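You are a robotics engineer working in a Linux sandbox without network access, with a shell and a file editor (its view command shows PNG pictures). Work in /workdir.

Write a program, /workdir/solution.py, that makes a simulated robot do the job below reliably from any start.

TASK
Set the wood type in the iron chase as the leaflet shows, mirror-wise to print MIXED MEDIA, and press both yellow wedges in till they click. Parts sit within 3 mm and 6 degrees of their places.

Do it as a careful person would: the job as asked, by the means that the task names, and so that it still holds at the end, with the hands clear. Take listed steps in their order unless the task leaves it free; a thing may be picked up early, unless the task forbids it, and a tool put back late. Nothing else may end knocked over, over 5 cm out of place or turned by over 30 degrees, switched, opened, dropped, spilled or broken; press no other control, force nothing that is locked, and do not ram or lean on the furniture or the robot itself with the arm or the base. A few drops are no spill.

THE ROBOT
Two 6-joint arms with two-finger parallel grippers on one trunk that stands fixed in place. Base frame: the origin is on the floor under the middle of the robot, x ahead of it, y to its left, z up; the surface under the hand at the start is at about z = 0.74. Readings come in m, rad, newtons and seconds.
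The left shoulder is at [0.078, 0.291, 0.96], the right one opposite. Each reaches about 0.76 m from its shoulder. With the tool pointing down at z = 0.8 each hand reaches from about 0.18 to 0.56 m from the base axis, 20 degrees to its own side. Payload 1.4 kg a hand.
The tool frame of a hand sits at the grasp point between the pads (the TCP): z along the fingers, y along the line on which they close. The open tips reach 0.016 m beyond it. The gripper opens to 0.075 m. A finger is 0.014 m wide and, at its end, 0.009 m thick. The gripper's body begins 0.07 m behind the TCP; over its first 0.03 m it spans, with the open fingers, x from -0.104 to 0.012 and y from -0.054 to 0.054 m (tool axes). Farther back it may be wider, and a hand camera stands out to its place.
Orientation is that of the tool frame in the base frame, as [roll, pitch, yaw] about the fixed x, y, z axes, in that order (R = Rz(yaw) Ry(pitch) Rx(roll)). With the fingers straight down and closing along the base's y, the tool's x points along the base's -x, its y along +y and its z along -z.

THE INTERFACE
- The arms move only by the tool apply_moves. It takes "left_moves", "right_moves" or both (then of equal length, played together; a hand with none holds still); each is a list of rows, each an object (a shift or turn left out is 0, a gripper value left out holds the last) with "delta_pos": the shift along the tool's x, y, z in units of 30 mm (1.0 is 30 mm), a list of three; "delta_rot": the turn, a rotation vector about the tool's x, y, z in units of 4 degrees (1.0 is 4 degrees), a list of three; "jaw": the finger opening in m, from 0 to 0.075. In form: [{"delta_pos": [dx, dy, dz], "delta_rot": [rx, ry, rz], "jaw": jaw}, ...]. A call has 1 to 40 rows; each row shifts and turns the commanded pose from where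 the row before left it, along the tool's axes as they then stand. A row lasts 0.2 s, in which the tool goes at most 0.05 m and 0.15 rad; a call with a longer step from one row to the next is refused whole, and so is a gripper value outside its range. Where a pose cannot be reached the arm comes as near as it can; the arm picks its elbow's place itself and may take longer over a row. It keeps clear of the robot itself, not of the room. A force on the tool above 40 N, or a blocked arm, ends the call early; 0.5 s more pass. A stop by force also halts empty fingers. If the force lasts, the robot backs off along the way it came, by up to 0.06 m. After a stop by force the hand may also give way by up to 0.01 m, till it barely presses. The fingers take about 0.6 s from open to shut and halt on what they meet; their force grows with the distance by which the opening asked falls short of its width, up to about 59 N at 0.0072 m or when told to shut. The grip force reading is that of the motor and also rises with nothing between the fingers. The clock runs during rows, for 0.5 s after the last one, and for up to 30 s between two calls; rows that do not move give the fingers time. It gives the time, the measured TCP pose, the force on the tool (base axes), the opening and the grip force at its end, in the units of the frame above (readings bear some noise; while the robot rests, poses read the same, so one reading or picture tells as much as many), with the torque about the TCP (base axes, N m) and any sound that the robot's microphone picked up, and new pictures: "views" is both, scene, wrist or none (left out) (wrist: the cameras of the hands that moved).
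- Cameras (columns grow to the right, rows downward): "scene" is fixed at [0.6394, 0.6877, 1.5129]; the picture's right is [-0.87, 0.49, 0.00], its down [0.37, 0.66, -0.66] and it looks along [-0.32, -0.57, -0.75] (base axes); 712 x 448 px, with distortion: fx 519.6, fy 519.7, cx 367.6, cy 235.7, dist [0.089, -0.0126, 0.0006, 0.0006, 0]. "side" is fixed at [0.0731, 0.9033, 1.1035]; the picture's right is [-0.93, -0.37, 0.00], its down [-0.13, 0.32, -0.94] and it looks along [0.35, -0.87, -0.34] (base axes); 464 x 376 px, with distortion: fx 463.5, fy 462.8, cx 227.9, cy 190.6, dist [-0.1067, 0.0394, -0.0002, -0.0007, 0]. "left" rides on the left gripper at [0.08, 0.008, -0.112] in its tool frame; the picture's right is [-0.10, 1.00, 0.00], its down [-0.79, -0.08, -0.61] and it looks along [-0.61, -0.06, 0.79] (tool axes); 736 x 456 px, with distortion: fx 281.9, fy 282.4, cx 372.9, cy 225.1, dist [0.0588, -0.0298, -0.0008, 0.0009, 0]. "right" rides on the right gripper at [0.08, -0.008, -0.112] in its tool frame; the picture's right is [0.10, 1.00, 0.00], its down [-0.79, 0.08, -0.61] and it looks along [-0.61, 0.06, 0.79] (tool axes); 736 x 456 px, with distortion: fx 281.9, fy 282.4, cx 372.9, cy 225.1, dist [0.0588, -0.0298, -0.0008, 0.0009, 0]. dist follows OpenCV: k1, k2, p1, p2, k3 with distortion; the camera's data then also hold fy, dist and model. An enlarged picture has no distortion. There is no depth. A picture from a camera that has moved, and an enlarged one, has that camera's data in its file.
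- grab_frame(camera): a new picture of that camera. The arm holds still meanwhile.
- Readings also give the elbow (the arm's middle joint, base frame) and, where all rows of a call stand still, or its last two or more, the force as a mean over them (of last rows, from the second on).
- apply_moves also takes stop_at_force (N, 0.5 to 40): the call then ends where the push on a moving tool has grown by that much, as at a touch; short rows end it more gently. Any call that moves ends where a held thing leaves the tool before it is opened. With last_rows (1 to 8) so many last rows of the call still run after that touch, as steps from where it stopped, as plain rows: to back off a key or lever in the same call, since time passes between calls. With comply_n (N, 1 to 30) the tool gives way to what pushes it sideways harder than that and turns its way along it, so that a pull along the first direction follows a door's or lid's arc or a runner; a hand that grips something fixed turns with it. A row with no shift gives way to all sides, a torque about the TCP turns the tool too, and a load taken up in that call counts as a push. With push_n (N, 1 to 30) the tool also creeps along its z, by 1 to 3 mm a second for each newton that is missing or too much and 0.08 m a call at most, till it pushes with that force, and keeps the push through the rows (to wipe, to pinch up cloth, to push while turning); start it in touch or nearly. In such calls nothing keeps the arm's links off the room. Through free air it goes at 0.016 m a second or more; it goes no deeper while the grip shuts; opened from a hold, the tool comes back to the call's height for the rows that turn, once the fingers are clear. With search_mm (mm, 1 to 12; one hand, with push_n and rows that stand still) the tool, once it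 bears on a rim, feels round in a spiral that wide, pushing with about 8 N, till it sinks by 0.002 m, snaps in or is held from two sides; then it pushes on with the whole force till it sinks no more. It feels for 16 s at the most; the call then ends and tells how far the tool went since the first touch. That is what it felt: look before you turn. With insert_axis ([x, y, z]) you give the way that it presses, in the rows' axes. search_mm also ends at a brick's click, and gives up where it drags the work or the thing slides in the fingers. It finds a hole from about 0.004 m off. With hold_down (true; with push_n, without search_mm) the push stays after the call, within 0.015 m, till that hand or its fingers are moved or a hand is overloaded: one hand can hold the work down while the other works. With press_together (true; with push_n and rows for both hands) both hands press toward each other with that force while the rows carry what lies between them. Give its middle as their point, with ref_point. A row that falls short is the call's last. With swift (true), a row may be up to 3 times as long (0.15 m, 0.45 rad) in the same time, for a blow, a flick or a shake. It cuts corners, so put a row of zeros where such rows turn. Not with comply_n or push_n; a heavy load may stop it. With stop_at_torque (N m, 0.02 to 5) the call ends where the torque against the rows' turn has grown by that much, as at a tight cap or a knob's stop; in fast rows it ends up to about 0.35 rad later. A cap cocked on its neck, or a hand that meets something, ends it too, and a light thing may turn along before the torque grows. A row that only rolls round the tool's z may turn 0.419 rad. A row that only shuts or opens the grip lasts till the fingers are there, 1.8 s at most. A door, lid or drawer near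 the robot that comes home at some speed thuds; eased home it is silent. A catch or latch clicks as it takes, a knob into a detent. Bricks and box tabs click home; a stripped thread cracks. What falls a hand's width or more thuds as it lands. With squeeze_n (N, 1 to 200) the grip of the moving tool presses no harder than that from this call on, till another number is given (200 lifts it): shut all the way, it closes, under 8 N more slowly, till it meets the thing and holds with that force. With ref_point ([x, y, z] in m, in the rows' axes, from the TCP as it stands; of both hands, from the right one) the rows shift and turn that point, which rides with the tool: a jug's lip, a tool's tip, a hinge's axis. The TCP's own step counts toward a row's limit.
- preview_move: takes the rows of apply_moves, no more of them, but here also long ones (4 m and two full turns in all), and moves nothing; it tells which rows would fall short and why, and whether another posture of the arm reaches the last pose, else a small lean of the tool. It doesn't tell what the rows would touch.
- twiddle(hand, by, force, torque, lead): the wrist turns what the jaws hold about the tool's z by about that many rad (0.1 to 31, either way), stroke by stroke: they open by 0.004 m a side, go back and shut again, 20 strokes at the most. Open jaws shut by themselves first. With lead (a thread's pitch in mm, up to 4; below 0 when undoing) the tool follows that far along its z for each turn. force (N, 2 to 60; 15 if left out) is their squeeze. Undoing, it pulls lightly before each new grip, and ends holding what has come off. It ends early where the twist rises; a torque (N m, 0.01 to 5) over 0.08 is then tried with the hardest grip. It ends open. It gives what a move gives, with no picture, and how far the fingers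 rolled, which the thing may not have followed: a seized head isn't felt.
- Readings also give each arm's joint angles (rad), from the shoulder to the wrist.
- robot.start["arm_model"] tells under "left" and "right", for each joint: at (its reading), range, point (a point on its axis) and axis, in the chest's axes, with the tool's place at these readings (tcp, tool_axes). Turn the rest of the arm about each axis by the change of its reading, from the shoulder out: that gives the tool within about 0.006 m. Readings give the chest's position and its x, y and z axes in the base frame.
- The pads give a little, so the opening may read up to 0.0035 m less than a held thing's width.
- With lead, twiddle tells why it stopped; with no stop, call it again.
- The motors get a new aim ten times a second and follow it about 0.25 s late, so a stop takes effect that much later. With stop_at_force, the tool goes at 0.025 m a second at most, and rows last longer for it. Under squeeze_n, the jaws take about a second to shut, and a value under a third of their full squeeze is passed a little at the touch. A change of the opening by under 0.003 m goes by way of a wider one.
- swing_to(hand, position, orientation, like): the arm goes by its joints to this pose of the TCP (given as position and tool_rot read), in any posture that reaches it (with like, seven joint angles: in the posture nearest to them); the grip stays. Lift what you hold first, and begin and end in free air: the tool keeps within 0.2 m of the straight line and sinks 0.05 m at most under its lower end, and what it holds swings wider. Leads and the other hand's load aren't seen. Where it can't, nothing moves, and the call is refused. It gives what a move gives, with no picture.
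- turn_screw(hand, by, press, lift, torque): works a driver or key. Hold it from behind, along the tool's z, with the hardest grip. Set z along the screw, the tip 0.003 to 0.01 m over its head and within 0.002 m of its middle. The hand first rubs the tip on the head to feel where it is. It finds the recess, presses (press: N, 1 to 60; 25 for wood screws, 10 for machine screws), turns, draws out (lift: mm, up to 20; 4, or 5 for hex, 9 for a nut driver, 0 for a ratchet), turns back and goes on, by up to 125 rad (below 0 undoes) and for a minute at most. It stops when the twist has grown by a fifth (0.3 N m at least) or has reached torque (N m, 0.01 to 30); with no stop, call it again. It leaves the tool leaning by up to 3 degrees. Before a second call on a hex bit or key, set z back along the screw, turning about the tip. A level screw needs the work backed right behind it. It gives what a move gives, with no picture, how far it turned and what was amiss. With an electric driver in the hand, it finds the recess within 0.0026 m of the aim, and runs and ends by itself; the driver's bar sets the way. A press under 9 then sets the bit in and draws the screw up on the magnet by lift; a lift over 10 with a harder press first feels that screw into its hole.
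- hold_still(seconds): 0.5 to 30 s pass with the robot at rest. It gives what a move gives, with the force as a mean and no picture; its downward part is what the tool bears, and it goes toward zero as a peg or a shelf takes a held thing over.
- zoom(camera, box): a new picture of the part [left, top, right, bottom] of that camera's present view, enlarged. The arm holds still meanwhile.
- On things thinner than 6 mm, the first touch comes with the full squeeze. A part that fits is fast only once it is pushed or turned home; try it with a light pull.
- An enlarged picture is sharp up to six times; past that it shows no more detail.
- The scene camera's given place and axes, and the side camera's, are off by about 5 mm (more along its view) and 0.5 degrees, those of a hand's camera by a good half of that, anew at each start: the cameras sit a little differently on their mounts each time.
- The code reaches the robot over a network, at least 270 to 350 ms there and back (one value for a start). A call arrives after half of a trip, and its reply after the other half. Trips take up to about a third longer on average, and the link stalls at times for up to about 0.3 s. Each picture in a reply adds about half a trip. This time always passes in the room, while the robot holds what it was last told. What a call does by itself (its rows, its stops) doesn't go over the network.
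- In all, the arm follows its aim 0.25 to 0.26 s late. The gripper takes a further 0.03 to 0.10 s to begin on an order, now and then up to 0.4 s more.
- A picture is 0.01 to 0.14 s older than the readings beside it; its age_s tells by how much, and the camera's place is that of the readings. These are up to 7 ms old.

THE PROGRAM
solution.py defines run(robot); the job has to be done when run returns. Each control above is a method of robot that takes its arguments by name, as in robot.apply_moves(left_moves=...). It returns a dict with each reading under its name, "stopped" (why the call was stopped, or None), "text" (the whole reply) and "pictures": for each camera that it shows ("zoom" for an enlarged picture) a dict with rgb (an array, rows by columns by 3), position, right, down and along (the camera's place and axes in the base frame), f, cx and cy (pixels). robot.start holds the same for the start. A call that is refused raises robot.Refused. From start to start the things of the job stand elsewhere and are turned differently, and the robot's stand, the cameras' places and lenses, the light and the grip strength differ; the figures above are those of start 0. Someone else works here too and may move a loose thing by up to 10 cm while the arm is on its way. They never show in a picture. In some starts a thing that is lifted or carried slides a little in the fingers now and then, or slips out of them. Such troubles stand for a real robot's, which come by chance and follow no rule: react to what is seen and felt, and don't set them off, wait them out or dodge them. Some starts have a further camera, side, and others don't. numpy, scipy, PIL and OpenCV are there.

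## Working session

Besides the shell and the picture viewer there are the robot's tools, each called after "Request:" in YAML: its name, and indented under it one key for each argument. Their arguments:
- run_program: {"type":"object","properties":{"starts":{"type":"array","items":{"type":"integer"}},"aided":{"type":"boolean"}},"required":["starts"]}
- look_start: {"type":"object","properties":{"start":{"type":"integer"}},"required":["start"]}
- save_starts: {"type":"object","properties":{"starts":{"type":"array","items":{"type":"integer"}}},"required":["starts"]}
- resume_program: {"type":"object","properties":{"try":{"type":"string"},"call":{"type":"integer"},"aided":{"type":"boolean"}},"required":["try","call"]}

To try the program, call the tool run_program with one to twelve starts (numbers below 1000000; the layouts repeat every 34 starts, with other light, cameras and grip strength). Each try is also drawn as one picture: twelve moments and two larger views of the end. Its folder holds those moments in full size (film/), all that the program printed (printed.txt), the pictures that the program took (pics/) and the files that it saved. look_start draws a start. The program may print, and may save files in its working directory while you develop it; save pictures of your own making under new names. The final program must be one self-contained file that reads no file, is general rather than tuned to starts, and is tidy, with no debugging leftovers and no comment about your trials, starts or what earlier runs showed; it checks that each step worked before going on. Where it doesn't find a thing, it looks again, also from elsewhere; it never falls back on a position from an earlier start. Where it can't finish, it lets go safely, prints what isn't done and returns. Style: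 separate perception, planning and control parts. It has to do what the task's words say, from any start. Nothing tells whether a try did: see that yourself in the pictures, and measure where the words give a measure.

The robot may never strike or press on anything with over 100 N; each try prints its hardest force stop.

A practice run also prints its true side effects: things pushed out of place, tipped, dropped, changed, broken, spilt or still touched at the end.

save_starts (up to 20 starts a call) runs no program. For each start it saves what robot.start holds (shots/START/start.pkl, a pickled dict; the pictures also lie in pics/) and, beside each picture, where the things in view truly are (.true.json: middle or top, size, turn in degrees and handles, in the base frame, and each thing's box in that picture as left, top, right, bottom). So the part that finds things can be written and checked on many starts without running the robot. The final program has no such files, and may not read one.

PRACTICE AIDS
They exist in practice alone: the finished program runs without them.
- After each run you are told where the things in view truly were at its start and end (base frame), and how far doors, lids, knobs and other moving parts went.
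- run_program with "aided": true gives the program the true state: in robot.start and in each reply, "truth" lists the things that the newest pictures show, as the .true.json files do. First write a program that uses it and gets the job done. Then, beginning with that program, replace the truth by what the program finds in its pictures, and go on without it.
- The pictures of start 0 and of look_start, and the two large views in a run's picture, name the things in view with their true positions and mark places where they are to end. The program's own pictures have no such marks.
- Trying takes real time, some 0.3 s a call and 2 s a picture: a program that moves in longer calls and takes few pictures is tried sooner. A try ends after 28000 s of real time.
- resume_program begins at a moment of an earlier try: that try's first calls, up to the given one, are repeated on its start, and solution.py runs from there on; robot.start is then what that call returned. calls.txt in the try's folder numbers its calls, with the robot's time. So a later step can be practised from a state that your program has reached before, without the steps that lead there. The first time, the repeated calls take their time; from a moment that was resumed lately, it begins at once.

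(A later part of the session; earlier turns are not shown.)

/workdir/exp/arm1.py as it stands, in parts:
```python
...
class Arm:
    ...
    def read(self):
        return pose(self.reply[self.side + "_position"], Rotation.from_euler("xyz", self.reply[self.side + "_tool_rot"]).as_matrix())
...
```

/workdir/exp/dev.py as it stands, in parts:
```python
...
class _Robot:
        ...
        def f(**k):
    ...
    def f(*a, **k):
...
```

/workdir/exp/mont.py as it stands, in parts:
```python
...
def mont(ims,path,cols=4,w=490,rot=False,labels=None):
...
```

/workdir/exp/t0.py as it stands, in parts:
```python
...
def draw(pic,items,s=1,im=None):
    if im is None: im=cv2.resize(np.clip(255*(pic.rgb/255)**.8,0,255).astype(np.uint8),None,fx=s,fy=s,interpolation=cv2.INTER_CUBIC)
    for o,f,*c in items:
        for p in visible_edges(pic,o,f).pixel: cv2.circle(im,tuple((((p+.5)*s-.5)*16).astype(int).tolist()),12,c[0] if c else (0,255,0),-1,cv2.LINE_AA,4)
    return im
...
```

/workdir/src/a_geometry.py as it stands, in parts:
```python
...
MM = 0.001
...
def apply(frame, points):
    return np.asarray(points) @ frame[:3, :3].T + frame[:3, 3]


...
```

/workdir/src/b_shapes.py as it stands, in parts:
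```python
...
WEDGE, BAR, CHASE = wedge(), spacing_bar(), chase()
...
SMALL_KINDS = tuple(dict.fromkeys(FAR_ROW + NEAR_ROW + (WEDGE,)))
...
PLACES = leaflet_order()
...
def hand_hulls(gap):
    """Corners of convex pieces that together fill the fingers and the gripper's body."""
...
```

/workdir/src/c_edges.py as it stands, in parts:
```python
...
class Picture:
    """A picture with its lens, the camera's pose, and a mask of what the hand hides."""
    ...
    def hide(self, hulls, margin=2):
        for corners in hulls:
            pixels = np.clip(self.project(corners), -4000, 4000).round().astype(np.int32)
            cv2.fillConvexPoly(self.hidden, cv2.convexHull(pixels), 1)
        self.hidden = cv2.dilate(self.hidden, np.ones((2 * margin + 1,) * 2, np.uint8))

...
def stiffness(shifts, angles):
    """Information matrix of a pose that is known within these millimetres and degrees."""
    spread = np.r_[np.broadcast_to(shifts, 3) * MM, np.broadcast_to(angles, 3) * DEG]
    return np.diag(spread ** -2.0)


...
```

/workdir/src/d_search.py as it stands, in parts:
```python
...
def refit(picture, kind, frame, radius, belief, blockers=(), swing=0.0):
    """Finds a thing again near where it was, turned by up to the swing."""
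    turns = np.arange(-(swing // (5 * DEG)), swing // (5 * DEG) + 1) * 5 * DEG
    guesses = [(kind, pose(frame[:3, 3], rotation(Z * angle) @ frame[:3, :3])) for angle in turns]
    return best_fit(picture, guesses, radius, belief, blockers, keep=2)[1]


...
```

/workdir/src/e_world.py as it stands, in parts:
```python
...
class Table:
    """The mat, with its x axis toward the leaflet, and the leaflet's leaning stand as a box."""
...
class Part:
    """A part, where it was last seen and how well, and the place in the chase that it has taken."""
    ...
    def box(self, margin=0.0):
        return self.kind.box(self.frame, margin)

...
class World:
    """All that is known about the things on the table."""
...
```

```bash
cd /workdir; wc runs/012_start0/log.txt; head -95 runs/012_start0/log.txt | cut -c1-210
```

```text
  690 12345 66045 runs/012_start0/log.txt
   0.0 #0   survey 
   2.6 #1     . move l 8 gap 75.1 F [4.2, 1.2, 2.5]  left joints allow a turn about the tool's z of: [1.745, -2.443]
   5.7 #2     . move r 11 gap 74.8 F [3.5, 0.3, 1.6]  right joints allow a turn about the tool's z of: [2.443, -1.745]
   7.1 #3     . move l 2 gap 75.1 F [0.2, -2.3, -0.9]  left joints allow a turn about the tool's z of: [1.745, -2.443]
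  12.7 #7     . move l 10 gap 75.1 F [-3.6, 2.7, -2.6]  left joints allow a turn about the tool's z of: [2.618, -1.571]
  18.5 #11    . move l 10 gap 75.1 F [0.0, -1.3, -0.4]  left joints allow a turn about the tool's z of: [1.745, -2.443]
  19.9 #12    . move r 2 gap 74.8 F [0.4, 0.5, 0.2]  right joints allow a turn about the tool's z of: [2.443, -1.745]
  25.6 #16    . move r 10 gap 74.8 F [-3.7, -3.6, -2.6]  right joints allow a turn about the tool's z of: [1.571, -2.618]
  30.3 #20    . move r 5 gap 74.8 F [-0.9, 0.3, 0.7]  right joints allow a turn about the tool's z of: [2.269, -1.92]
  35.2 #24    . move r 7 gap 74.8 F [2.0, -1.4, 2.1]  right joints allow a turn about the tool's z of: [2.443, -1.745]
  35.2 #24    calibrate -> 4 sightings [ 1.9 -0.3  0.   2.5 -1.2  1. ] [ 0.7 -1.2  0.6 -0.9  0.6 -0.8] (381.0 65.4 746.0 | 0.0 -0.0 y-82.6)
  35.2 #24    admit -> spacing bar score 0.41 share 0.92 (327.8 37.2 745.6 | -3.5 -0.5 y-82.7) 
  35.2 #24    admit -> letter X score 0.93 share 1.00 (337.6 366.1 745.6 | -0.4 -0.1 y32.0) ADDED
  35.2 #24    admit -> letter M score 0.85 share 1.00 (268.9 233.0 744.7 | 7.1 -8.4 y-37.3) ADDED
  35.2 #24    admit -> letter I score 0.61 share 1.00 (248.4 -1.4 741.2 | -0.8 -0.9 y74.2) 
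  35.2 #24    admit -> letter D score 0.98 share 1.00 (256.6 363.3 743.7 | -8.9 2.7 y94.3) ADDED
  35.2 #24    admit -> letter I score 0.37 share 0.81 (332.7 52.3 743.2 | -2.1 -0.2 y6.7) 
  35.2 #24    admit -> letter I score 0.34 share 1.00 (217.3 88.4 746.1 | -0.9 7.8 y0.9) 
  35.2 #24    admit -> spacing bar score 0.00 share 0.00 (0.0 0.0 0.0 | 0.0 -0.0 y0.0) 
  35.2 #24    admit -> letter M score 0.85 share 1.00 (354.3 464.8 743.5 | -6.3 -4.6 y-35.3) ADDED
  35.2 #24    admit -> spacing bar score 0.50 share 0.54 (316.3 118.8 746.2 | -3.5 -0.4 y-82.9) 
  35.2 #24    admit -> letter E score 0.84 share 1.00 (339.7 -170.1 746.1 | 0.5 -0.5 y-104.9) ADDED
  35.2 #24    admit -> red diamond score 0.92 share 1.00 (326.3 -251.8 748.8 | 0.1 0.5 y76.3) ADDED
  35.2 #24    admit -> letter I score 0.83 share 1.00 (254.4 -9.0 740.0 | -7.4 -0.0 y75.5) ADDED
  35.2 #24    admit -> letter D score 0.57 share 0.35 (342.3 -447.5 744.1 | 0.8 5.2 y90.4) 
  35.2 #24    admit -> letter I score 0.42 share 0.82 (331.9 47.8 744.8 | -2.2 -0.1 y6.4) 
  35.2 #24    admit -> letter I score 0.31 share 0.41 (165.9 17.2 745.3 | -0.1 -0.0 y91.5) 
  35.2 #24    admit -> letter A score 0.23 share 1.00 (220.4 -79.1 743.8 | 1.6 1.1 y-157.7) 
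  35.2 #24    admit -> letter I score 0.29 share 1.00 (227.8 -229.0 743.8 | -0.4 0.1 y1.1) 
  35.2 #24    admit -> spacing bar score 0.47 share 0.53 (259.9 309.6 745.8 | -0.2 0.0 y91.2) 
  35.2 #24    admit -> letter A score 0.93 share 1.00 (469.3 429.3 743.8 | -0.1 -0.5 y-42.8) ADDED
  35.2 #24    admit -> letter I score 0.40 share 0.69 (329.1 66.8 745.2 | -1.8 0.2 y6.7) 
  35.2 #24    admit -> spacing bar score 0.00 share 0.00 (0.0 0.0 0.0 | 0.0 -0.0 y0.0) 
  35.2 #24    admit -> spacing bar score 0.13 share 0.84 (318.3 -237.1 745.1 | -1.3 0.2 y82.0) 
  35.2 #24    admit -> blue star score 0.90 share 0.98 (398.1 -314.0 745.8 | 0.2 0.7 y39.6) ADDED
  35.2 #24    admit -> letter I score 0.90 share 0.28 (467.5 -243.3 744.6 | -2.1 -1.0 y40.5) 
  35.2 #24    admit -> letter I score 0.32 share 0.66 (308.6 13.1 746.5 | 2.1 -0.4 y11.5) 
  35.2 #24    admit -> letter I score 0.37 share 1.00 (272.7 -322.7 745.0 | -0.1 -0.3 y1.2) 
  35.2 #24    admit -> letter I score 0.39 share 0.82 (468.4 38.1 745.0 | 0.4 -0.4 y30.4) 
  35.2 #24    admit -> spacing bar score 0.08 share 0.55 (379.7 -296.0 746.6 | -0.6 0.3 y-41.1) 
  35.2 #24    admit -> letter I score 0.94 share 1.00 (473.2 -245.1 745.4 | -0.4 0.1 y33.0) ADDED
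  35.2 #24    admit -> yellow wedge score 0.79 share 0.62 (528.7 -237.2 737.6 | 0.3 2.7 y146.9) ADDED
  35.2 #24    admit -> letter D score 0.29 share 0.63 (382.0 -451.5 744.8 | -6.5 -0.2 y98.3) 
  35.2 #24    admit -> letter D score 0.20 share 1.00 (489.4 -431.5 746.6 | -0.7 -0.5 y-89.0) 
  35.2 #24    admit -> letter D score 0.20 share 0.55 (579.7 -430.1 745.3 | -0.4 -0.6 y-89.0) 
  35.2 #24    admit -> spacing bar score 0.20 share 0.63 (320.7 81.4 743.8 | 1.1 0.0 y-85.1) 
  35.2 #24    admit -> letter E score 0.26 share 0.95 (320.2 38.7 743.2 | 0.1 -3.7 y-166.6) 
  35.2 #24    admit -> letter D score 0.38 share 0.39 (213.4 -99.3 745.6 | -1.4 4.5 y-178.7) 
  35.2 #24    admit -> letter E score 0.44 share 0.36 (434.8 102.3 745.4 | -0.4 -3.3 y-85.8) 
  35.2 #24    admit -> spacing bar score 0.21 share 0.75 (406.1 -235.7 746.1 | -0.3 -0.1 y1.5) 
  35.2 #24    admit -> letter D score 0.24 share 0.88 (675.3 -438.9 746.7 | -1.5 -0.8 y-89.8) 
  35.2 #24    admit -> letter D score 0.20 share 1.00 (495.6 -443.8 745.2 | -0.1 0.1 y-88.4) 
  35.2 #24    admit -> letter D score 0.20 share 1.00 (629.3 -438.9 747.9 | -1.4 -0.2 y-89.8) 
  35.2 #24    admit -> letter D score 0.17 share 1.00 (442.1 -444.1 746.2 | -0.7 0.2 y-91.1) 
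  35.2 #24    admit -> letter D score 0.20 share 1.00 (533.4 -442.4 745.7 | -0.6 0.2 y-89.4) 
  35.2 #24    admit -> letter D score 0.20 share 1.00 (655.6 -439.9 745.7 | -1.6 -0.4 y-89.7) 
  35.2 #24    admit -> spacing bar score 0.47 share 0.97 (323.3 64.0 750.3 | -3.4 0.7 y-82.4) 
  35.2 #24    admit -> letter D score 0.32 share 0.97 (326.3 36.0 745.1 | -0.8 -0.2 y-171.8) 
  35.2 #24    admit -> letter E score 0.40 share 0.57 (225.4 -134.7 744.9 | 0.6 0.7 y1.1) 
  35.2 #24  advance ==== 0 letter M cpu 41
  35.2 #24    search 
  35.2 #24      look_at [400.   0.]
  69.3 #25        . move l 15 gap 75.1 F [-6.1, 5.6, -1.8]  left joints allow a turn about the tool's z of: [2.793, -1.396]
  69.3 #26      measure -> letter E score 0.90 share 0.40 change [-0.3  1.1  3.1  0.4  0.1  0.1]
  69.3 #26      measure -> letter I score 0.97 share 0.56 change [-3.2 -7.   1.2  0.3 -0.5  0. ]
  69.3 #26      measure -> yellow wedge score 0.69 share 0.96 change [-4.7  7.7  5.7 -3.6  2.8  3.3]
  69.3 #26      admit -> spacing bar score 0.99 share 0.67 (549.5 -3.7 743.5 | 2.6 -0.0 y-59.7) ADDED
  69.3 #26      admit -> yellow wedge score 0.82 share 0.84 (547.0 210.6 753.7 | 2.6 81.8 y63.8) ADDED
  69.3 #26      admit -> letter D score 0.27 share 0.88 (320.5 74.1 744.9 | -0.9 1.4 y7.0) 
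  69.3 #26      admit -> letter D score 0.55 share 0.50 (348.0 164.5 735.8 | -3.0 1.0 y-81.2) 
  69.3 #26      admit -> letter D score 0.39 share 0.86 (408.7 144.4 741.2 | -4.1 4.2 y4.7) 
  69.3 #26      look_at [336.1  54.5]
  77.1 #27        . move l 4 gap 75.1 F [4.6, -2.9, -0.7]  left joints allow a turn about the tool's z of: [2.793, -1.396]
  77.1 #28      measure -> letter I score 0.83 share 1.00 change [ 0.4 -2.5  1.8  2.8 -0.1 -1.2]
  77.1 #28      admit -> letter D score 0.24 share 0.97 (326.9 39.5 748.1 | -1.2 2.0 y-169.7) 
  77.1 #28      look_at [526.   58.6]
  80.9 #29        . move l 6 gap 75.1 F [-4.4, 3.3, -0.5]  left joints allow a turn about the tool's z of: [2.618, -1.571]
  80.9 #30      measure -> spacing bar score 0.94 share 1.00 change [-13.6   2.2   3.5   0.1  -2.   -1. ]
  80.9 #30      measure -> yellow wedge score 0.71 share 1.00 change [ 1.9  0.1  6.9  0.7 -1.9 -1.4]
  80.9 #30      admit -> letter E score 0.86 share 1.00 (539.3 -115.7 749.5 | -0.6 -0.7 y-30.5) ADDED
  80.9 #30      admit -> letter D score 0.30 share 0.78 (580.0 117.8 742.5 | -8.2 8.3 y-11.8) 
  80.9 #30      admit -> letter D score 0.33 share 0.70 (595.8 158.9 743.4 | 8.0 -4.3 y169.7) 
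  80.9 #30      admit -> letter D score 0.35 share 0.49 (602.2 -51.9 744.6 | -0.8 -3.5 y-179.9) 
  80.9 #30      admit -> letter D score 0.28 share 1.00 (596.8 62.4 741.6 | -5.0 -12.4 y-168.5) 
  80.9 #30      admit -> letter D score 0.27 share 0.86 (596.6 -2.4 743.1 | 3.9 -9.8 y167.0) 
  80.9 #30      admit -> letter D score 0.34 share 0.93 (604.0 -84.8 740.0 | -6.3 -12.4 y-167.5) 
  80.9 #30      look_at [ 530.3 -141.4]
  89.1 #31        . move l 14 gap 75.1 F [3.6, 0.1, 1.6]  left joints allow a turn about the tool's z of: [1.745, -2.618]
  92.7 #32        . move r 12 gap 74.8 F [-6.5, -3.8, -1.2]  right joints allow a turn about the tool's z of: [1.745, -2.443]
  92.7 #33      measure -> letter I score 0.95 share 1.00 change [ 4.1  7.9  3.2 -0.4 -0.1  0.1]
  92.7 #33      measure -> yellow wedge score 0.82 share 1.00 change [11.7 -8.4  7.5  3.9 -3.4 -3.1]
  92.7 #33      measure -> spacing bar score 0.98 share 0.73 change [-1.5  0.6 -2.2 -1.   1.4  0.6]
  92.7 #33      measure -> letter E score 0.88 share 1.00 change [-4.4  0.2 -0.1  0.3  0.7  0.3]
  92.7 #33      admit -> letter D score 0.29 share 0.68 (606.4 -3.4 744.3 | -0.3 -1.0 y-177.9) 
  92.7 #33      admit -> letter D score 0.25 share 0.76 (581.3 90.9 745.6 | -7.5 -0.3 y-6.8) 
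```

View /workdir/runs/012_start0/film.png

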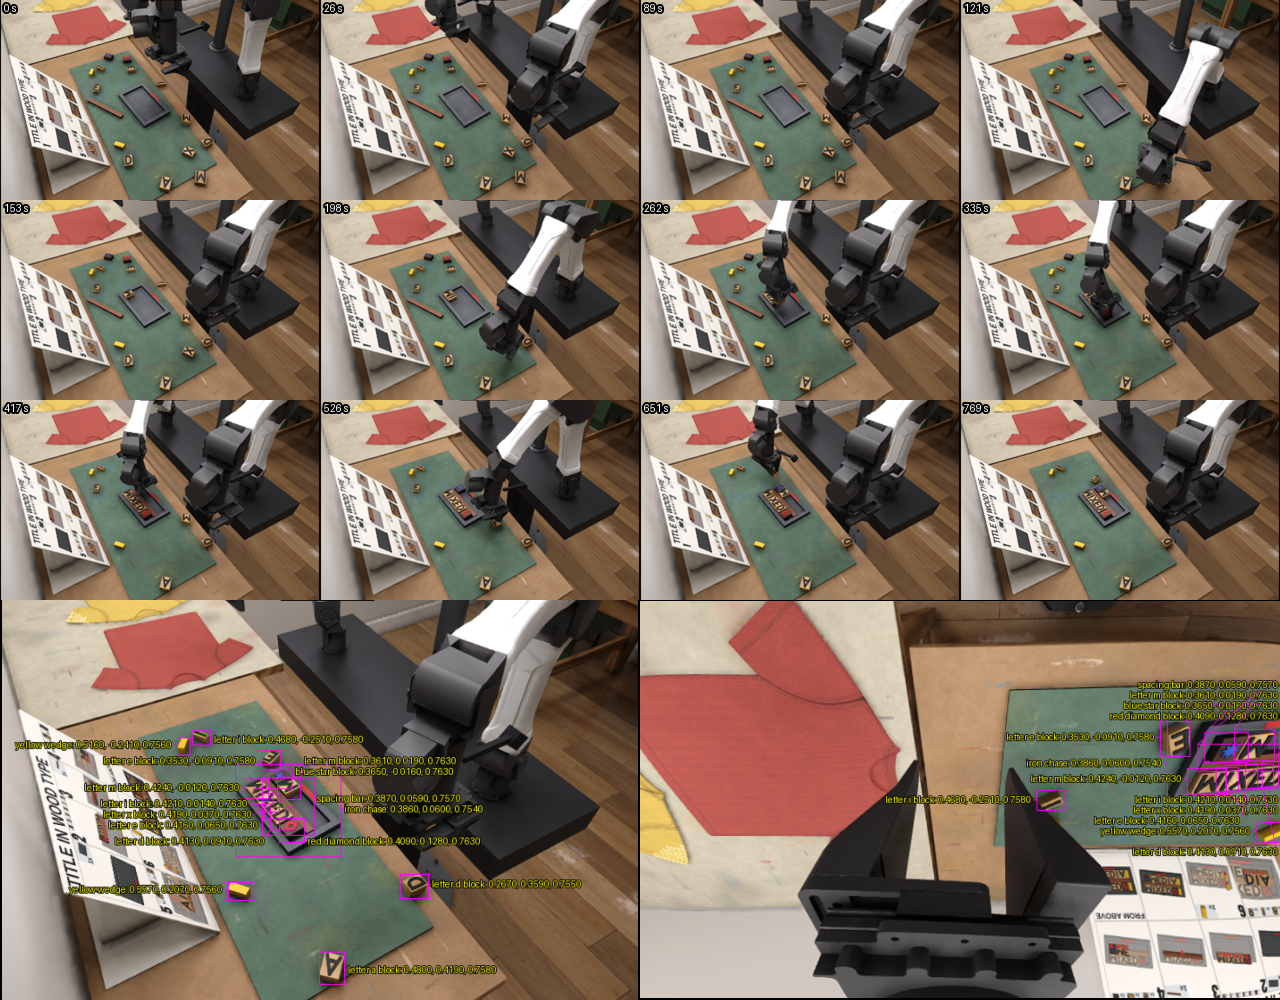

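```bash
cd /workdir; sed -i -E 's/ (left|right) joints allow a turn.*\]//' runs/012_start0/log.txt; grep -v "admit" runs/012_start0/log.txt | awk '/==== 0 /{f=1} /==== 1 /{f=0} f' | sed -n '/plan_move/,$p' | sed -E 's/ +/ /g' | cut -c1-190; echo; grep -E "is_seated|track_chase False|!!" runs/012_start0/log.txt | sed -E 's/ +/ /g' | cut -c1-190 | head -22
```

```text
 114.4 #42 plan_move -> letter M left cost 0.1 pitch +5 tool(x[-1. 0. -0.1] y[0. 1. 0.]) open 56 (354.3 464.8 743.5 | -6.3 -4.6 y-35.3) DIRECT
 114.4 #42 take letter M
 120.7 #43 . move l 9 gap 56.0 F [2.9, 1.1, -0.8] 
 120.7 #44 measure -> letter M score 0.82 share 1.00 change [-0.3 1.6 3.5 0.2 0. -0.1]
 123.4 #45 . move l 4 gap 56.0 F [-0.3, 0.4, 1.7] 
 123.4 #45 settle -> True [ 0.7 -1.8 -0.9 0.1 0.1 -0.6]
 123.4 #46 measure -> letter M score 0.79 share 1.00 change [ 0.7 -0.6 -0.7 0.1 -0.3 -0. ]
 126.5 #47 . move l 5 gap 56.0 F [0.0, 0.3, 0.9] 
 126.5 #47 settle -> True [-0. -0. -1.2 -0.2 0.3 -0.1]
 128.1 #48 . move l 3 gap 38.8 F [-2.4, -1.0, 1.1] 
 130.0 #49 . move l 5 gap 38.8 F [0.2, 0.0, -1.9] 
 130.0 #50 fit_held -> score 0.76 share 0.88 change [0.4 0.2 0.6 0.3 0.4 0. ]
 130.0 #50 set_in (76.4 30.1 4.5 | 0.0 -0.0 y0.0)
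 135.1 #51 . move l 16 gap 38.8 F [-5.6, 5.0, 0.7] 
 135.1 #51 line_up 
 135.1 #52 fit_held -> score 0.86 share 0.89 change [ 0.5 0. -0.4 0.2 -0.4 0. ]
 135.1 #52 track_chase True [ 1.7 1.5 3.3 0.4 -0.7 -0.2] letter M inchase(68.8 21.3 41.1 | -0.4 -0.0 y0.2) TRUE(69.6 20.8 40.5 | tilt 0 y-0)
 137.1 #53 . move l 2 gap 38.8 F [-1.7, 2.5, 0.4] 
 138.6 #54 . move l 2 gap 38.8 F [-3.3, 1.0, -0.5] 
 138.6 #54 settle -> True [ 0.4 -0.2 0.3 -0.3 0.1 0.3]
 143.0 #55 . move l 17 gap 38.8 F [2.7, -4.2, 1.5] 
 143.0 #56 fit_held -> score 0.84 share 0.89 change [ 0.3 -0. -0.2 0. -0.2 0. ]
 143.0 #56 track_chase True [-1.2 1. -0.2 0.1 -0.2 0.3] letter M inchase(75.8 29.7 7.4 | -0.8 0.1 y0.0) TRUE(75.6 30.3 7.5 | tilt 1 y-0)
 143.0 #56 let_go 
 145.3 #57 . move l 3 gap 53.8 F [0.3, -0.1, 0.1] 
 147.0 #58 . move l 4 gap 53.8 F [-1.1, 1.0, -2.5] 
 147.0 #59 track_chase True [-0. -0.1 0.5 -0.3 0. 0. ] 
 147.0 #59 measure -> letter M score 0.84 share 1.00 change [-0.1 -0.2 -1.6 0.6 0.3 -0.1]
 147.0 #59 is_seated -> True h 1.5 letter M inchase(75.7 29.5 5.8 | -0.2 0.4 y-0.0) TRUE(75.5 29.3 5.5 | tilt 0 y-0) place [76.4 30.1]

 147.0 #59 is_seated -> True h 1.5 letter M inchase(75.7 29.5 5.8 | -0.2 0.4 y-0.0) TRUE(75.5 29.3 5.5 | tilt 0 y-0) place [76.4 30.1]
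 179.0 #76 is_seated -> True h 1.2 letter I inchase(48.7 29.9 5.6 | 0.0 0.7 y179.5) TRUE(47.3 29.2 5.5 | tilt 0 y-180) place [49.9 30.1]
 216.2 #95 is_seated -> False h 1.4 letter X inchase(20.8 28.1 5.8 | -0.0 0.1 y0.5) TRUE(21.0 28.0 5.5 | tilt 0 y-179) place [26.4 30.1]
 216.2 #95 !! Setback the letter X does not sit right
 240.9 #111 is_seated -> True h 1.1 letter X inchase(25.7 29.5 5.4 | -0.3 0.3 y0.1) TRUE(25.2 29.5 5.5 | tilt 0 y-180) place [26.4 30.1]
 272.3 #128 is_seated -> True h 1.3 letter E inchase(-6.1 29.7 5.7 | 0.0 0.1 y0.1) TRUE(-5.9 29.8 5.5 | tilt 0 y-0) place [-1.1 30.1]
 305.5 #145 is_seated -> True h 1.5 letter D inchase(-28.8 29.5 5.7 | -0.3 -0.9 y0.3) TRUE(-28.1 29.1 5.5 | tilt 0 y-0) place [-27.6 30.1]
 338.7 #162 is_seated -> True h 3.2 red diamond inchase(-63.2 24.1 7.3 | 0.0 1.5 y179.8) TRUE(-65.9 24.0 5.5 | tilt 0 y-180) place [-58.6 30.1]
 374.1 #181 is_seated -> True h 1.1 spacing bar inchase(0.7 -16.9 5.2 | 0.0 -0.3 y-0.4) TRUE(0.2 -17.1 4.5 | tilt 0 y-0) place [1.4 1.1]
 390.4 #190 is_seated -> True h 0.5 spacing bar inchase(1.4 2.1 2.0 | 6.7 -1.2 y-0.4) TRUE(0.0 0.0 4.5 | tilt 0 y-0) place [1.4 1.1]
 446.2 #218 !! Setback the blue star does not go in
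 488.2 #241 is_seated -> True h 3.2 blue star inchase(74.6 -29.0 7.5 | -0.6 -0.1 y-179.7) TRUE(73.4 -28.8 5.5 | tilt 0 y-179) place [ 78.9 -27.9]
 549.4 #273 track_chase False [0. 0. 0. 0. 0. 0.] letter M inchase(48.5 -27.6 8.2 | 0.8 -0.9 y0.0) TRUE(38.2 -29.1 7.5 | tilt 1 y-0)
 554.2 #276 track_chase False [0. 0. 0. 0. 0. 0.] 
 554.2 #276 !! Setback the chase is not where it was
 607.1 #302 track_chase False [0. 0. 0. 0. 0. 0.] letter E inchase(7.6 -31.4 48.3 | -9.8 0.0 y0.0) TRUE(2.5 -33.4 41.5 | tilt 10 y-0)
 607.1 #302 !! Setback the chase is not where it was
 642.9 #319 track_chase False [0. 0. 0. 0. 0. 0.] letter E inchase(7.9 -33.2 50.7 | -10.1 -0.2 y0.1) TRUE(2.4 -34.4 43.5 | tilt 10 y-0)
 642.9 #319 !! Setback the chase is not where it was
 678.7 #336 track_chase False [0. 0. 0. 0. 0. 0.] letter E inchase(7.7 -33.9 50.6 | -10.1 -0.4 y0.0) TRUE(2.3 -35.4 43.5 | tilt 10 y-0)
 678.7 #336 !! Setback the chase is not where it was
 713.3 #353 track_chase False [0. 0. 0. 0. 0. 0.] letter E inchase(7.9 -34.1 49.8 | -10.0 -0.3 y-0.1) TRUE(2.3 -35.4 42.5 | tilt 10 y-0)
```

```bash
cd /workdir; grep -E "track_chase.*inchase|is_seated|plan_move" runs/012_start0/log.txt | sed -E 's/ +/ /g; s/track_chase //; s/tool\(x.*open/open/; s/inchase//' | cut -c1-150 | sed -n 5,48p
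```

```text
 147.0 #59 plan_move -> letter I right cost 0.4 pitch +5 open 56 (252.9 -1.3 740.6 | 2.3 -5.4 y74.2) DIRECT
 168.6 #70 True [-2. 2.2 4.2 -0.1 1.5 -0.2] letter I (46.1 21.4 41.3 | -0.1 2.1 y179.9) TRUE(45.5 21.4 40.5 | tilt 2 y-180)
 175.1 #73 True [-1.1 0. -0. 0.5 -0.2 0. ] letter I (48.7 29.8 7.6 | 0.6 -0.2 y-179.9) TRUE(47.4 30.2 6.5 | tilt 1 y-180)
 179.0 #76 is_seated -> True h 1.2 letter I (48.7 29.9 5.6 | 0.0 0.7 y179.5) TRUE(47.3 29.2 5.5 | tilt 0 y-180) place [49.9 30.1]
 179.0 #76 plan_move -> letter X left cost 0.1 pitch +5 open 56 (337.6 366.1 745.6 | -0.4 -0.1 y32.0) DIRECT
 203.3 #87 True [-7.9 -3.1 -5.9 -0.3 -1.1 -0.5] letter X (27.3 24.7 52.5 | 0.6 0.6 y0.6) TRUE(14.7 24.6 51.5 | tilt 1 y-179)
 205.7 #89 True [11.3 1.4 -0.2 -0.2 -0.1 0.4] letter X (6.0 21.6 32.5 | 0.1 0.3 y-0.4) TRUE(6.3 21.5 31.5 | tilt 0 y-180)
 212.2 #92 True [ 1.1 0.1 0.4 0.3 -0.1 -0. ] letter X (21.0 29.5 7.7 | -1.2 0.7 y0.5) TRUE(21.2 29.9 7.5 | tilt 1 y-179)
 216.2 #95 is_seated -> False h 1.4 letter X (20.8 28.1 5.8 | -0.0 0.1 y0.5) TRUE(21.0 28.0 5.5 | tilt 0 y-179) place [26.4 30.1]
 216.2 #95 plan_move -> letter X left cost 0.7 pitch +5 open 56 (413.7 48.7 755.8 | 0.2 -0.5 y-82.0) DIRECT
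 230.5 #105 True [ 1. -0.5 0.7 -0.2 -0.2 -0.1] letter X (16.0 23.1 42.4 | -0.1 0.2 y0.1) TRUE(16.5 23.4 41.5 | tilt 0 y-180)
 236.9 #108 True [-1.9 1.6 -0.2 0.3 -0.1 0.3] letter X (25.8 29.6 5.9 | -1.2 0.3 y-0.0) TRUE(25.2 29.5 5.5 | tilt 1 y-180)
 240.9 #111 is_seated -> True h 1.1 letter X (25.7 29.5 5.4 | -0.3 0.3 y0.1) TRUE(25.2 29.5 5.5 | tilt 0 y-180) place [26.4 30.1]
 240.9 #111 plan_move -> letter E right cost 0.4 pitch +15 open 56 (338.8 -164.7 745.0 | -0.0 -0.5 y-105.1) DIRECT
 262.1 #122 True [-3.8 1.5 4.9 0. 1.2 0.1] letter E (-8.0 21.4 43.2 | 0.3 -1.4 y0.1) TRUE(-8.8 21.0 42.5 | tilt 2 y-0)
 268.4 #125 True [ 1. 1. -0.4 0.1 -0.1 -0.2] letter E (-5.1 29.6 8.0 | -0.3 1.1 y0.4) TRUE(-4.9 29.7 7.5 | tilt 1 y-0)
 272.3 #128 is_seated -> True h 1.3 letter E (-6.1 29.7 5.7 | 0.0 0.1 y0.1) TRUE(-5.9 29.8 5.5 | tilt 0 y-0) place [-1.1 30.1]
 272.3 #128 plan_move -> letter D left cost 0.4 pitch +10 open 56 (547.9 292.6 748.5 | 0.1 -1.0 y-18.2) DIRECT
 294.9 #139 True [ 5.6 -3.7 -5.7 0. -1.1 -0.3] letter D (-42.2 26.9 50.7 | -0.4 1.1 y0.5) TRUE(-40.5 26.4 49.5 | tilt 1 y-0)
 301.5 #142 True [-1.6 1.1 -0.3 0.4 -0.1 0.3] letter D (-28.7 29.7 7.2 | -1.1 0.2 y-0.1) TRUE(-28.0 30.1 7.5 | tilt 1 y-0)
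 305.5 #145 is_seated -> True h 1.5 letter D (-28.8 29.5 5.7 | -0.3 -0.9 y0.3) TRUE(-28.1 29.1 5.5 | tilt 0 y-0) place [-27.6 30.1]
 305.5 #145 plan_move -> red diamond right cost 1.0 pitch +25 open 56 (326.3 -248.6 746.0 | 0.4 1.1 y76.6) DIRECT
 327.9 #156 True [-5.9 1.2 5.1 -0.1 1.4 -0.1] red diamond (-62.4 19.5 39.7 | 0.0 1.6 y-179.2) TRUE(-63.4 18.7 38.5 | tilt 1 y-179)
 334.7 #159 True [ 2.5 2.1 0.2 -0. -0.3 -0.2] red diamond (-61.7 26.4 10.6 | 0.6 -0.4 y-179.0) TRUE(-65.6 26.0 7.5 | tilt 2 y-179)
 338.7 #162 is_seated -> True h 3.2 red diamond (-63.2 24.1 7.3 | 0.0 1.5 y179.8) TRUE(-65.9 24.0 5.5 | tilt 0 y-180) place [-58.6 30.1]
 338.7 #162 plan_move -> spacing bar left cost 0.5 pitch +20 open 34 (539.8 6.5 747.5 | 1.3 -0.7 y-60.1) DIRECT
 362.3 #174 True [ 6.7 -4.9 -6.1 0.1 -1.5 -0.1] spacing bar (-15.0 -11.5 53.9 | -0.7 7.8 y0.1) TRUE(-14.3 -11.6 53.5 | tilt 8 y-0)
 370.0 #178 True [-1.8 1.5 -0.9 -0.2 0.1 0.4] spacing bar (0.2 -16.8 5.1 | 0.2 -0.4 y-0.6) TRUE(0.2 -17.1 5.5 | tilt 0 y-0)
 374.1 #181 is_seated -> True h 1.1 spacing bar (0.7 -16.9 5.2 | 0.0 -0.3 y-0.4) TRUE(0.2 -17.1 4.5 | tilt 0 y-0) place [1.4 1.1]
 390.4 #190 is_seated -> True h 0.5 spacing bar (1.4 2.1 2.0 | 6.7 -1.2 y-0.4) TRUE(0.0 0.0 4.5 | tilt 0 y-0) place [1.4 1.1]
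 390.4 #190 plan_move -> blue star right cost 0.0 pitch +0 open 56 (401.4 -314.2 747.1 | 0.1 0.7 y39.9) DIRECT
 411.7 #201 True [-4.2 -0.2 3.7 -0.2 0.8 0.3] blue star (74.2 -34.4 47.1 | 9.6 0.6 y179.9) TRUE(74.1 -31.9 46.5 | tilt 10 y-180)
 422.1 #206 True [ 0.1 2.8 -0.8 0.1 0.1 -0.3] blue star (74.9 -28.9 11.0 | -0.7 -1.8 y-179.5) TRUE(75.4 -29.0 10.5 | tilt 2 y-179)
 424.4 #208 True [ 1.3 -0.8 0.8 -0.1 -0. -0. ] blue star (72.2 -31.6 36.9 | 9.7 0.2 y-180.0) TRUE(72.3 -29.7 36.5 | tilt 10 y-180)
 430.7 #210 True [-0.9 1. -1. 0.3 -0.1 0. ] blue star (72.2 -28.3 11.5 | -0.2 -2.5 y-179.7) TRUE(72.5 -27.7 10.5 | tilt 3 y-180)
 433.2 #212 True [ 0.8 -1.1 1.1 -0.2 0.1 0. ] blue star (71.4 -30.6 36.7 | 9.3 0.5 y179.8) TRUE(71.4 -28.6 36.5 | tilt 10 y-180)
 443.6 #217 True [-0.9 0.9 -1. 0.3 -0.1 0. ] blue star (73.5 -28.3 11.5 | -0.1 -2.8 y-179.8) TRUE(74.5 -27.9 10.5 | tilt 3 y-180)
 459.2 #225 plan_move -> blue star right cost 0.0 pitch +0 open 56 (354.4 -85.7 749.9 | 0.0 0.6 y1.1) DIRECT
 476.4 #235 True [-0.7 -2.9 1.2 -0.3 0.1 0.4] blue star (71.7 -31.6 49.3 | 9.4 -0.2 y179.4) TRUE(71.3 -29.6 48.5 | tilt 9 y179)
 484.2 #238 True [ 0.9 2.7 -1.1 0.2 -0.1 -0.4] blue star (73.2 -28.4 9.8 | -0.6 -2.1 y-179.4) TRUE(73.5 -27.8 9.5 | tilt 2 y-179)
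 488.2 #241 is_seated -> True h 3.2 blue star (74.6 -29.0 7.5 | -0.6 -0.1 y-179.7) TRUE(73.4 -28.8 5.5 | tilt 0 y-179) place [ 78.9 -27.9]
 488.2 #241 plan_move -> letter M left cost 0.6 pitch -15 open 52 (268.9 233.0 744.7 | 7.1 -8.4 y-37.3) to (313.3 228.4 746.0 | 0.0 -0.0 y1.2)
 520.3 #259 plan_move -> letter M left cost 0.2 pitch +10 open 56 (314.1 226.8 747.9 | 0.2 -0.1 y1.1) DIRECT
 540.0 #269 True [-5.8 -4.6 -4.4 0.1 -1.2 -0.2] letter M (43.6 -27.0 52.6 | -9.9 1.0 y0.3) TRUE(34.5 -25.7 51.5 | tilt 9 y-0)
```

```bash
cd /workdir; cat >> exp/t0.py <<'E'
import json
from PIL import Image
KINDS={k.name:k for k in SMALL_KINDS+(BAR,)}
class Run:
    def __init__(s,name):
        s.dir=glob.glob(f'/workdir/runs/{name}')[0];D=pickle.load(open(s.dir+'/shots.pkl','rb'));s.shots={d['call']:d for d in D['shots']}
        s.table=Table.__new__(Table);s.table.__dict__.update(D['table'] or {})
    def pic(s,call):
        d=s.shots[call];f=glob.glob(f'{s.dir}/pics/{call:03d}_*.png')[0];J=json.load(open(f[:-4]+'.json'));J['rgb']=np.array(Image.open(f).convert('RGB'))
        p=Picture(J);p.camera=d['camera'];p.hide([apply(d['tool'],h) for h in hand_hulls(d['gap'])]);return p
    def world(s,call):
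        d=s.shots[call];W=World(s.table,d['chase']);W.parts=[Part(KINDS[n],f,q,None if pl is None else PLACES[pl]) for n,f,q,pl in d['parts']];return W
E
cat runs/012_start0/pics/087_zoom.json | head -c 600; cat > /tmp/a.py <<'E'
exec(open('/workdir/exp/t0.py').read())
R=Run('012_start0');ims=[];cs=(87,269,273,302,190,162)
for c in cs:
    p=R.pic(c);W=R.world(c);f=refit(p,CHASE,W.chase,12*MM,stiffness(5,1.2),[q.box(-.7*MM) for q in W.parts if q.place])
    print(c,f.score,f.share);ims.append(draw(p,[(CHASE.outline,f.frame)]))
mont(ims,'/workdir/pics/a.png',cols=2,w=700,labels=cs)
E
python3 /tmp/a.py
```

```text
{"position": [0.4352, -0.0615, 0.9218], "right": [-0.9721, -0.2344, 0.0086], "down": [-0.1733, 0.7426, 0.6469], "along": [-0.158, 0.6274, -0.7625], "f": 459.7, "cx": 373.2, "cy": 356.9, "age_s": 0.126}87 0.041571359146997576 0.6287732819524727Traceback (most recent call last):
  File "/tmp/a.py", line 4, in <module>
    p=R.pic(c);W=R.world(c);f=refit(p,CHASE,W.chase,12*MM,stiffness(5,1.2),[q.box(-.7*MM) for q in W.parts if q.place])
  File "<string>", line 35, in pic
IndexError: list index out of range
```

View /workdir/pics/a.png

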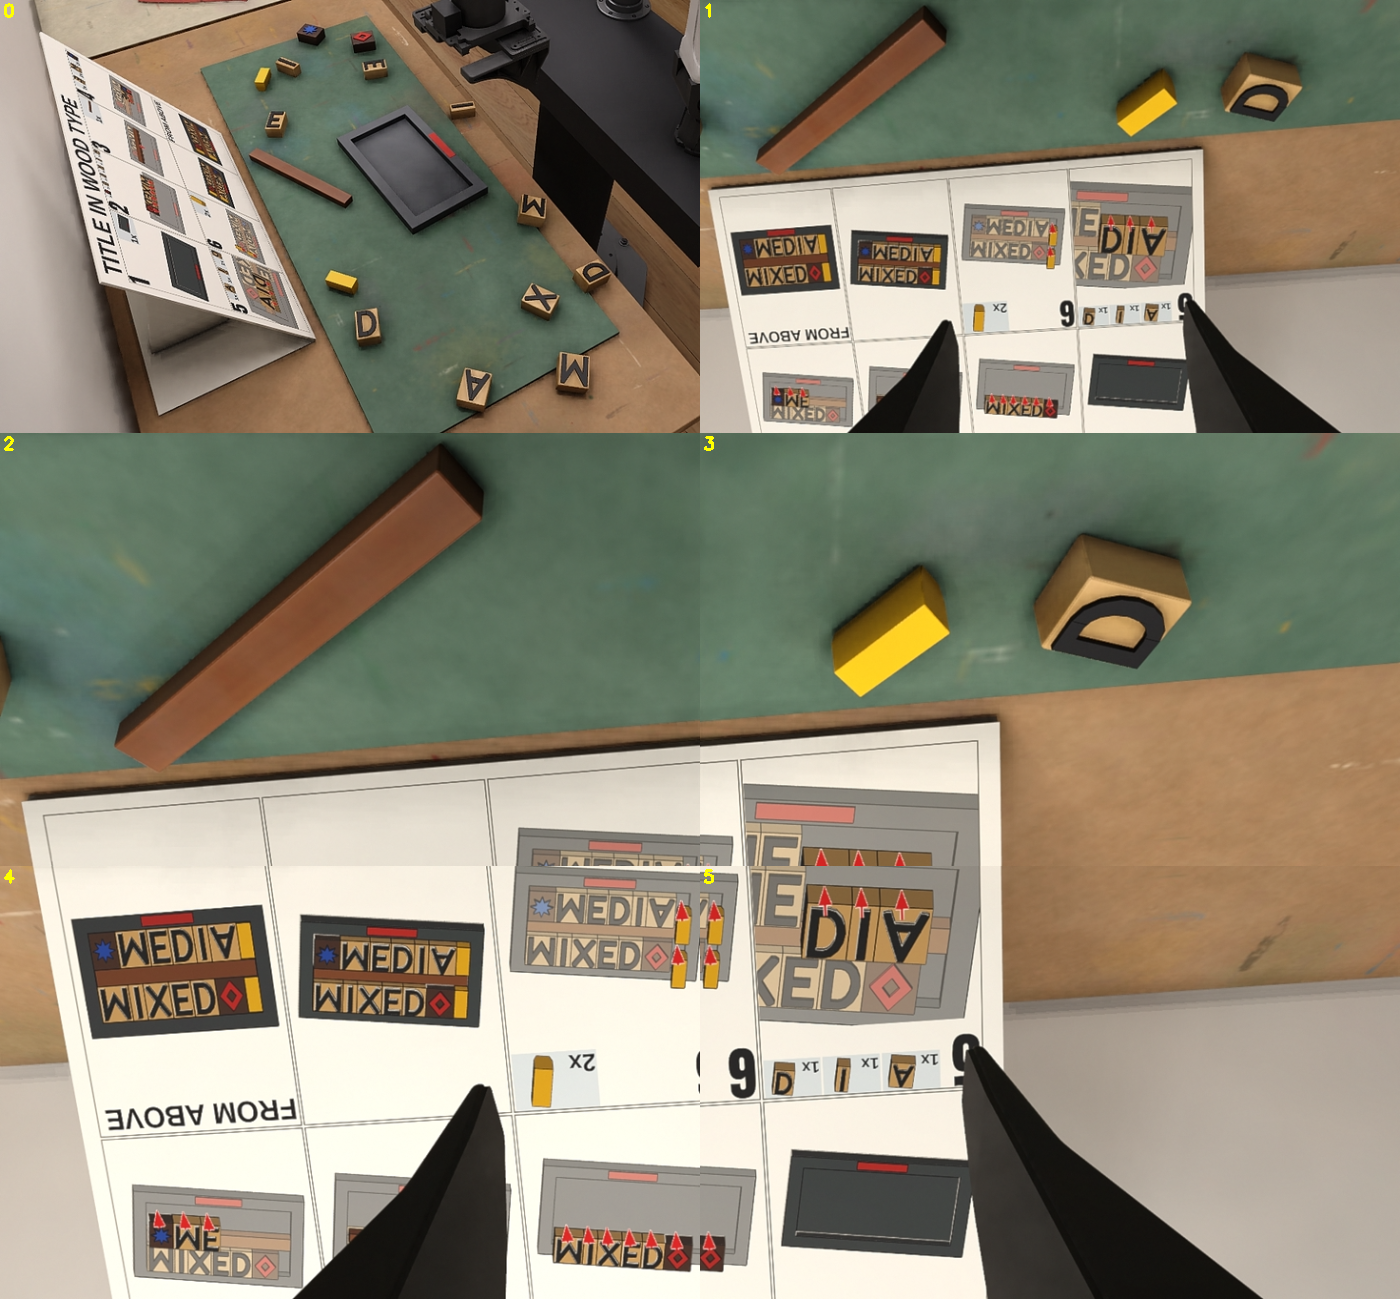

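```bash
cd /workdir; ls runs/012_start0/pics | grep png | tr '\n' ' ' | cut -c1-300; ls runs/012_start0/pics | grep -c png;  ls runs/012_start0/pics | tail -2; du -sh runs/012_start0; df -h /workdir | tail -1; python3 -c "
import pickle;D=pickle.load(open('runs/012_start0/shots.pkl','rb'));print(len(D['shots']),[d['call'] for d in D['shots']][:20])"
```

```text
000_left.png 000_right.png 000_scene.png 000_side.png 005_left.png 006_zoom.png 007_zoom.png 010_left.png 011_zoom.png 012_zoom.png 016_right.png 017_zoom.png 018_zoom.png 021_right.png 022_zoom.png 023_zoom.png 025_right.png 027_zoom.png 028_zoom.png 032_zoom.png 035_zoom.png 037_zoom.png 041_zoom.
142
421_zoom.json
421_zoom.png
61M	runs/012_start0
/dev/vda        252G  2.1G   80G   3% /
138 [4, 5, 6, 8, 9, 10, 13, 14, 15, 17, 18, 19, 21, 22, 23, 26, 28, 30, 33, 35]
```

```bash
cd /workdir; python3 - <<'E'
p='exp/t0.py';s=open(p).read()
s=s.replace("f=glob.glob(f'{s.dir}/pics/{call:03d}_*.png')[0]","f=sorted([g for g in glob.glob(f'{s.dir}/pics/*.png') if '/000_' not in g],key=lambda g:int(g.split('/')[-1].split('_')[0]))[list(s.shots).index(call)]")
open(p,'w').write(s)
E
rm pics/a.png; python3 /tmp/a.py
```

```text
87 0.7408716162757685 0.6025991792065664
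269 0.7734140841246321 0.4981036662452592
273 0.7020678021245641 0.42098609355246525
302 0.5174688678195057 0.7052525928404149
190 0.8269178880836919 0.6235679214402619
162 0.8945113327859577 0.4285714285714286
```

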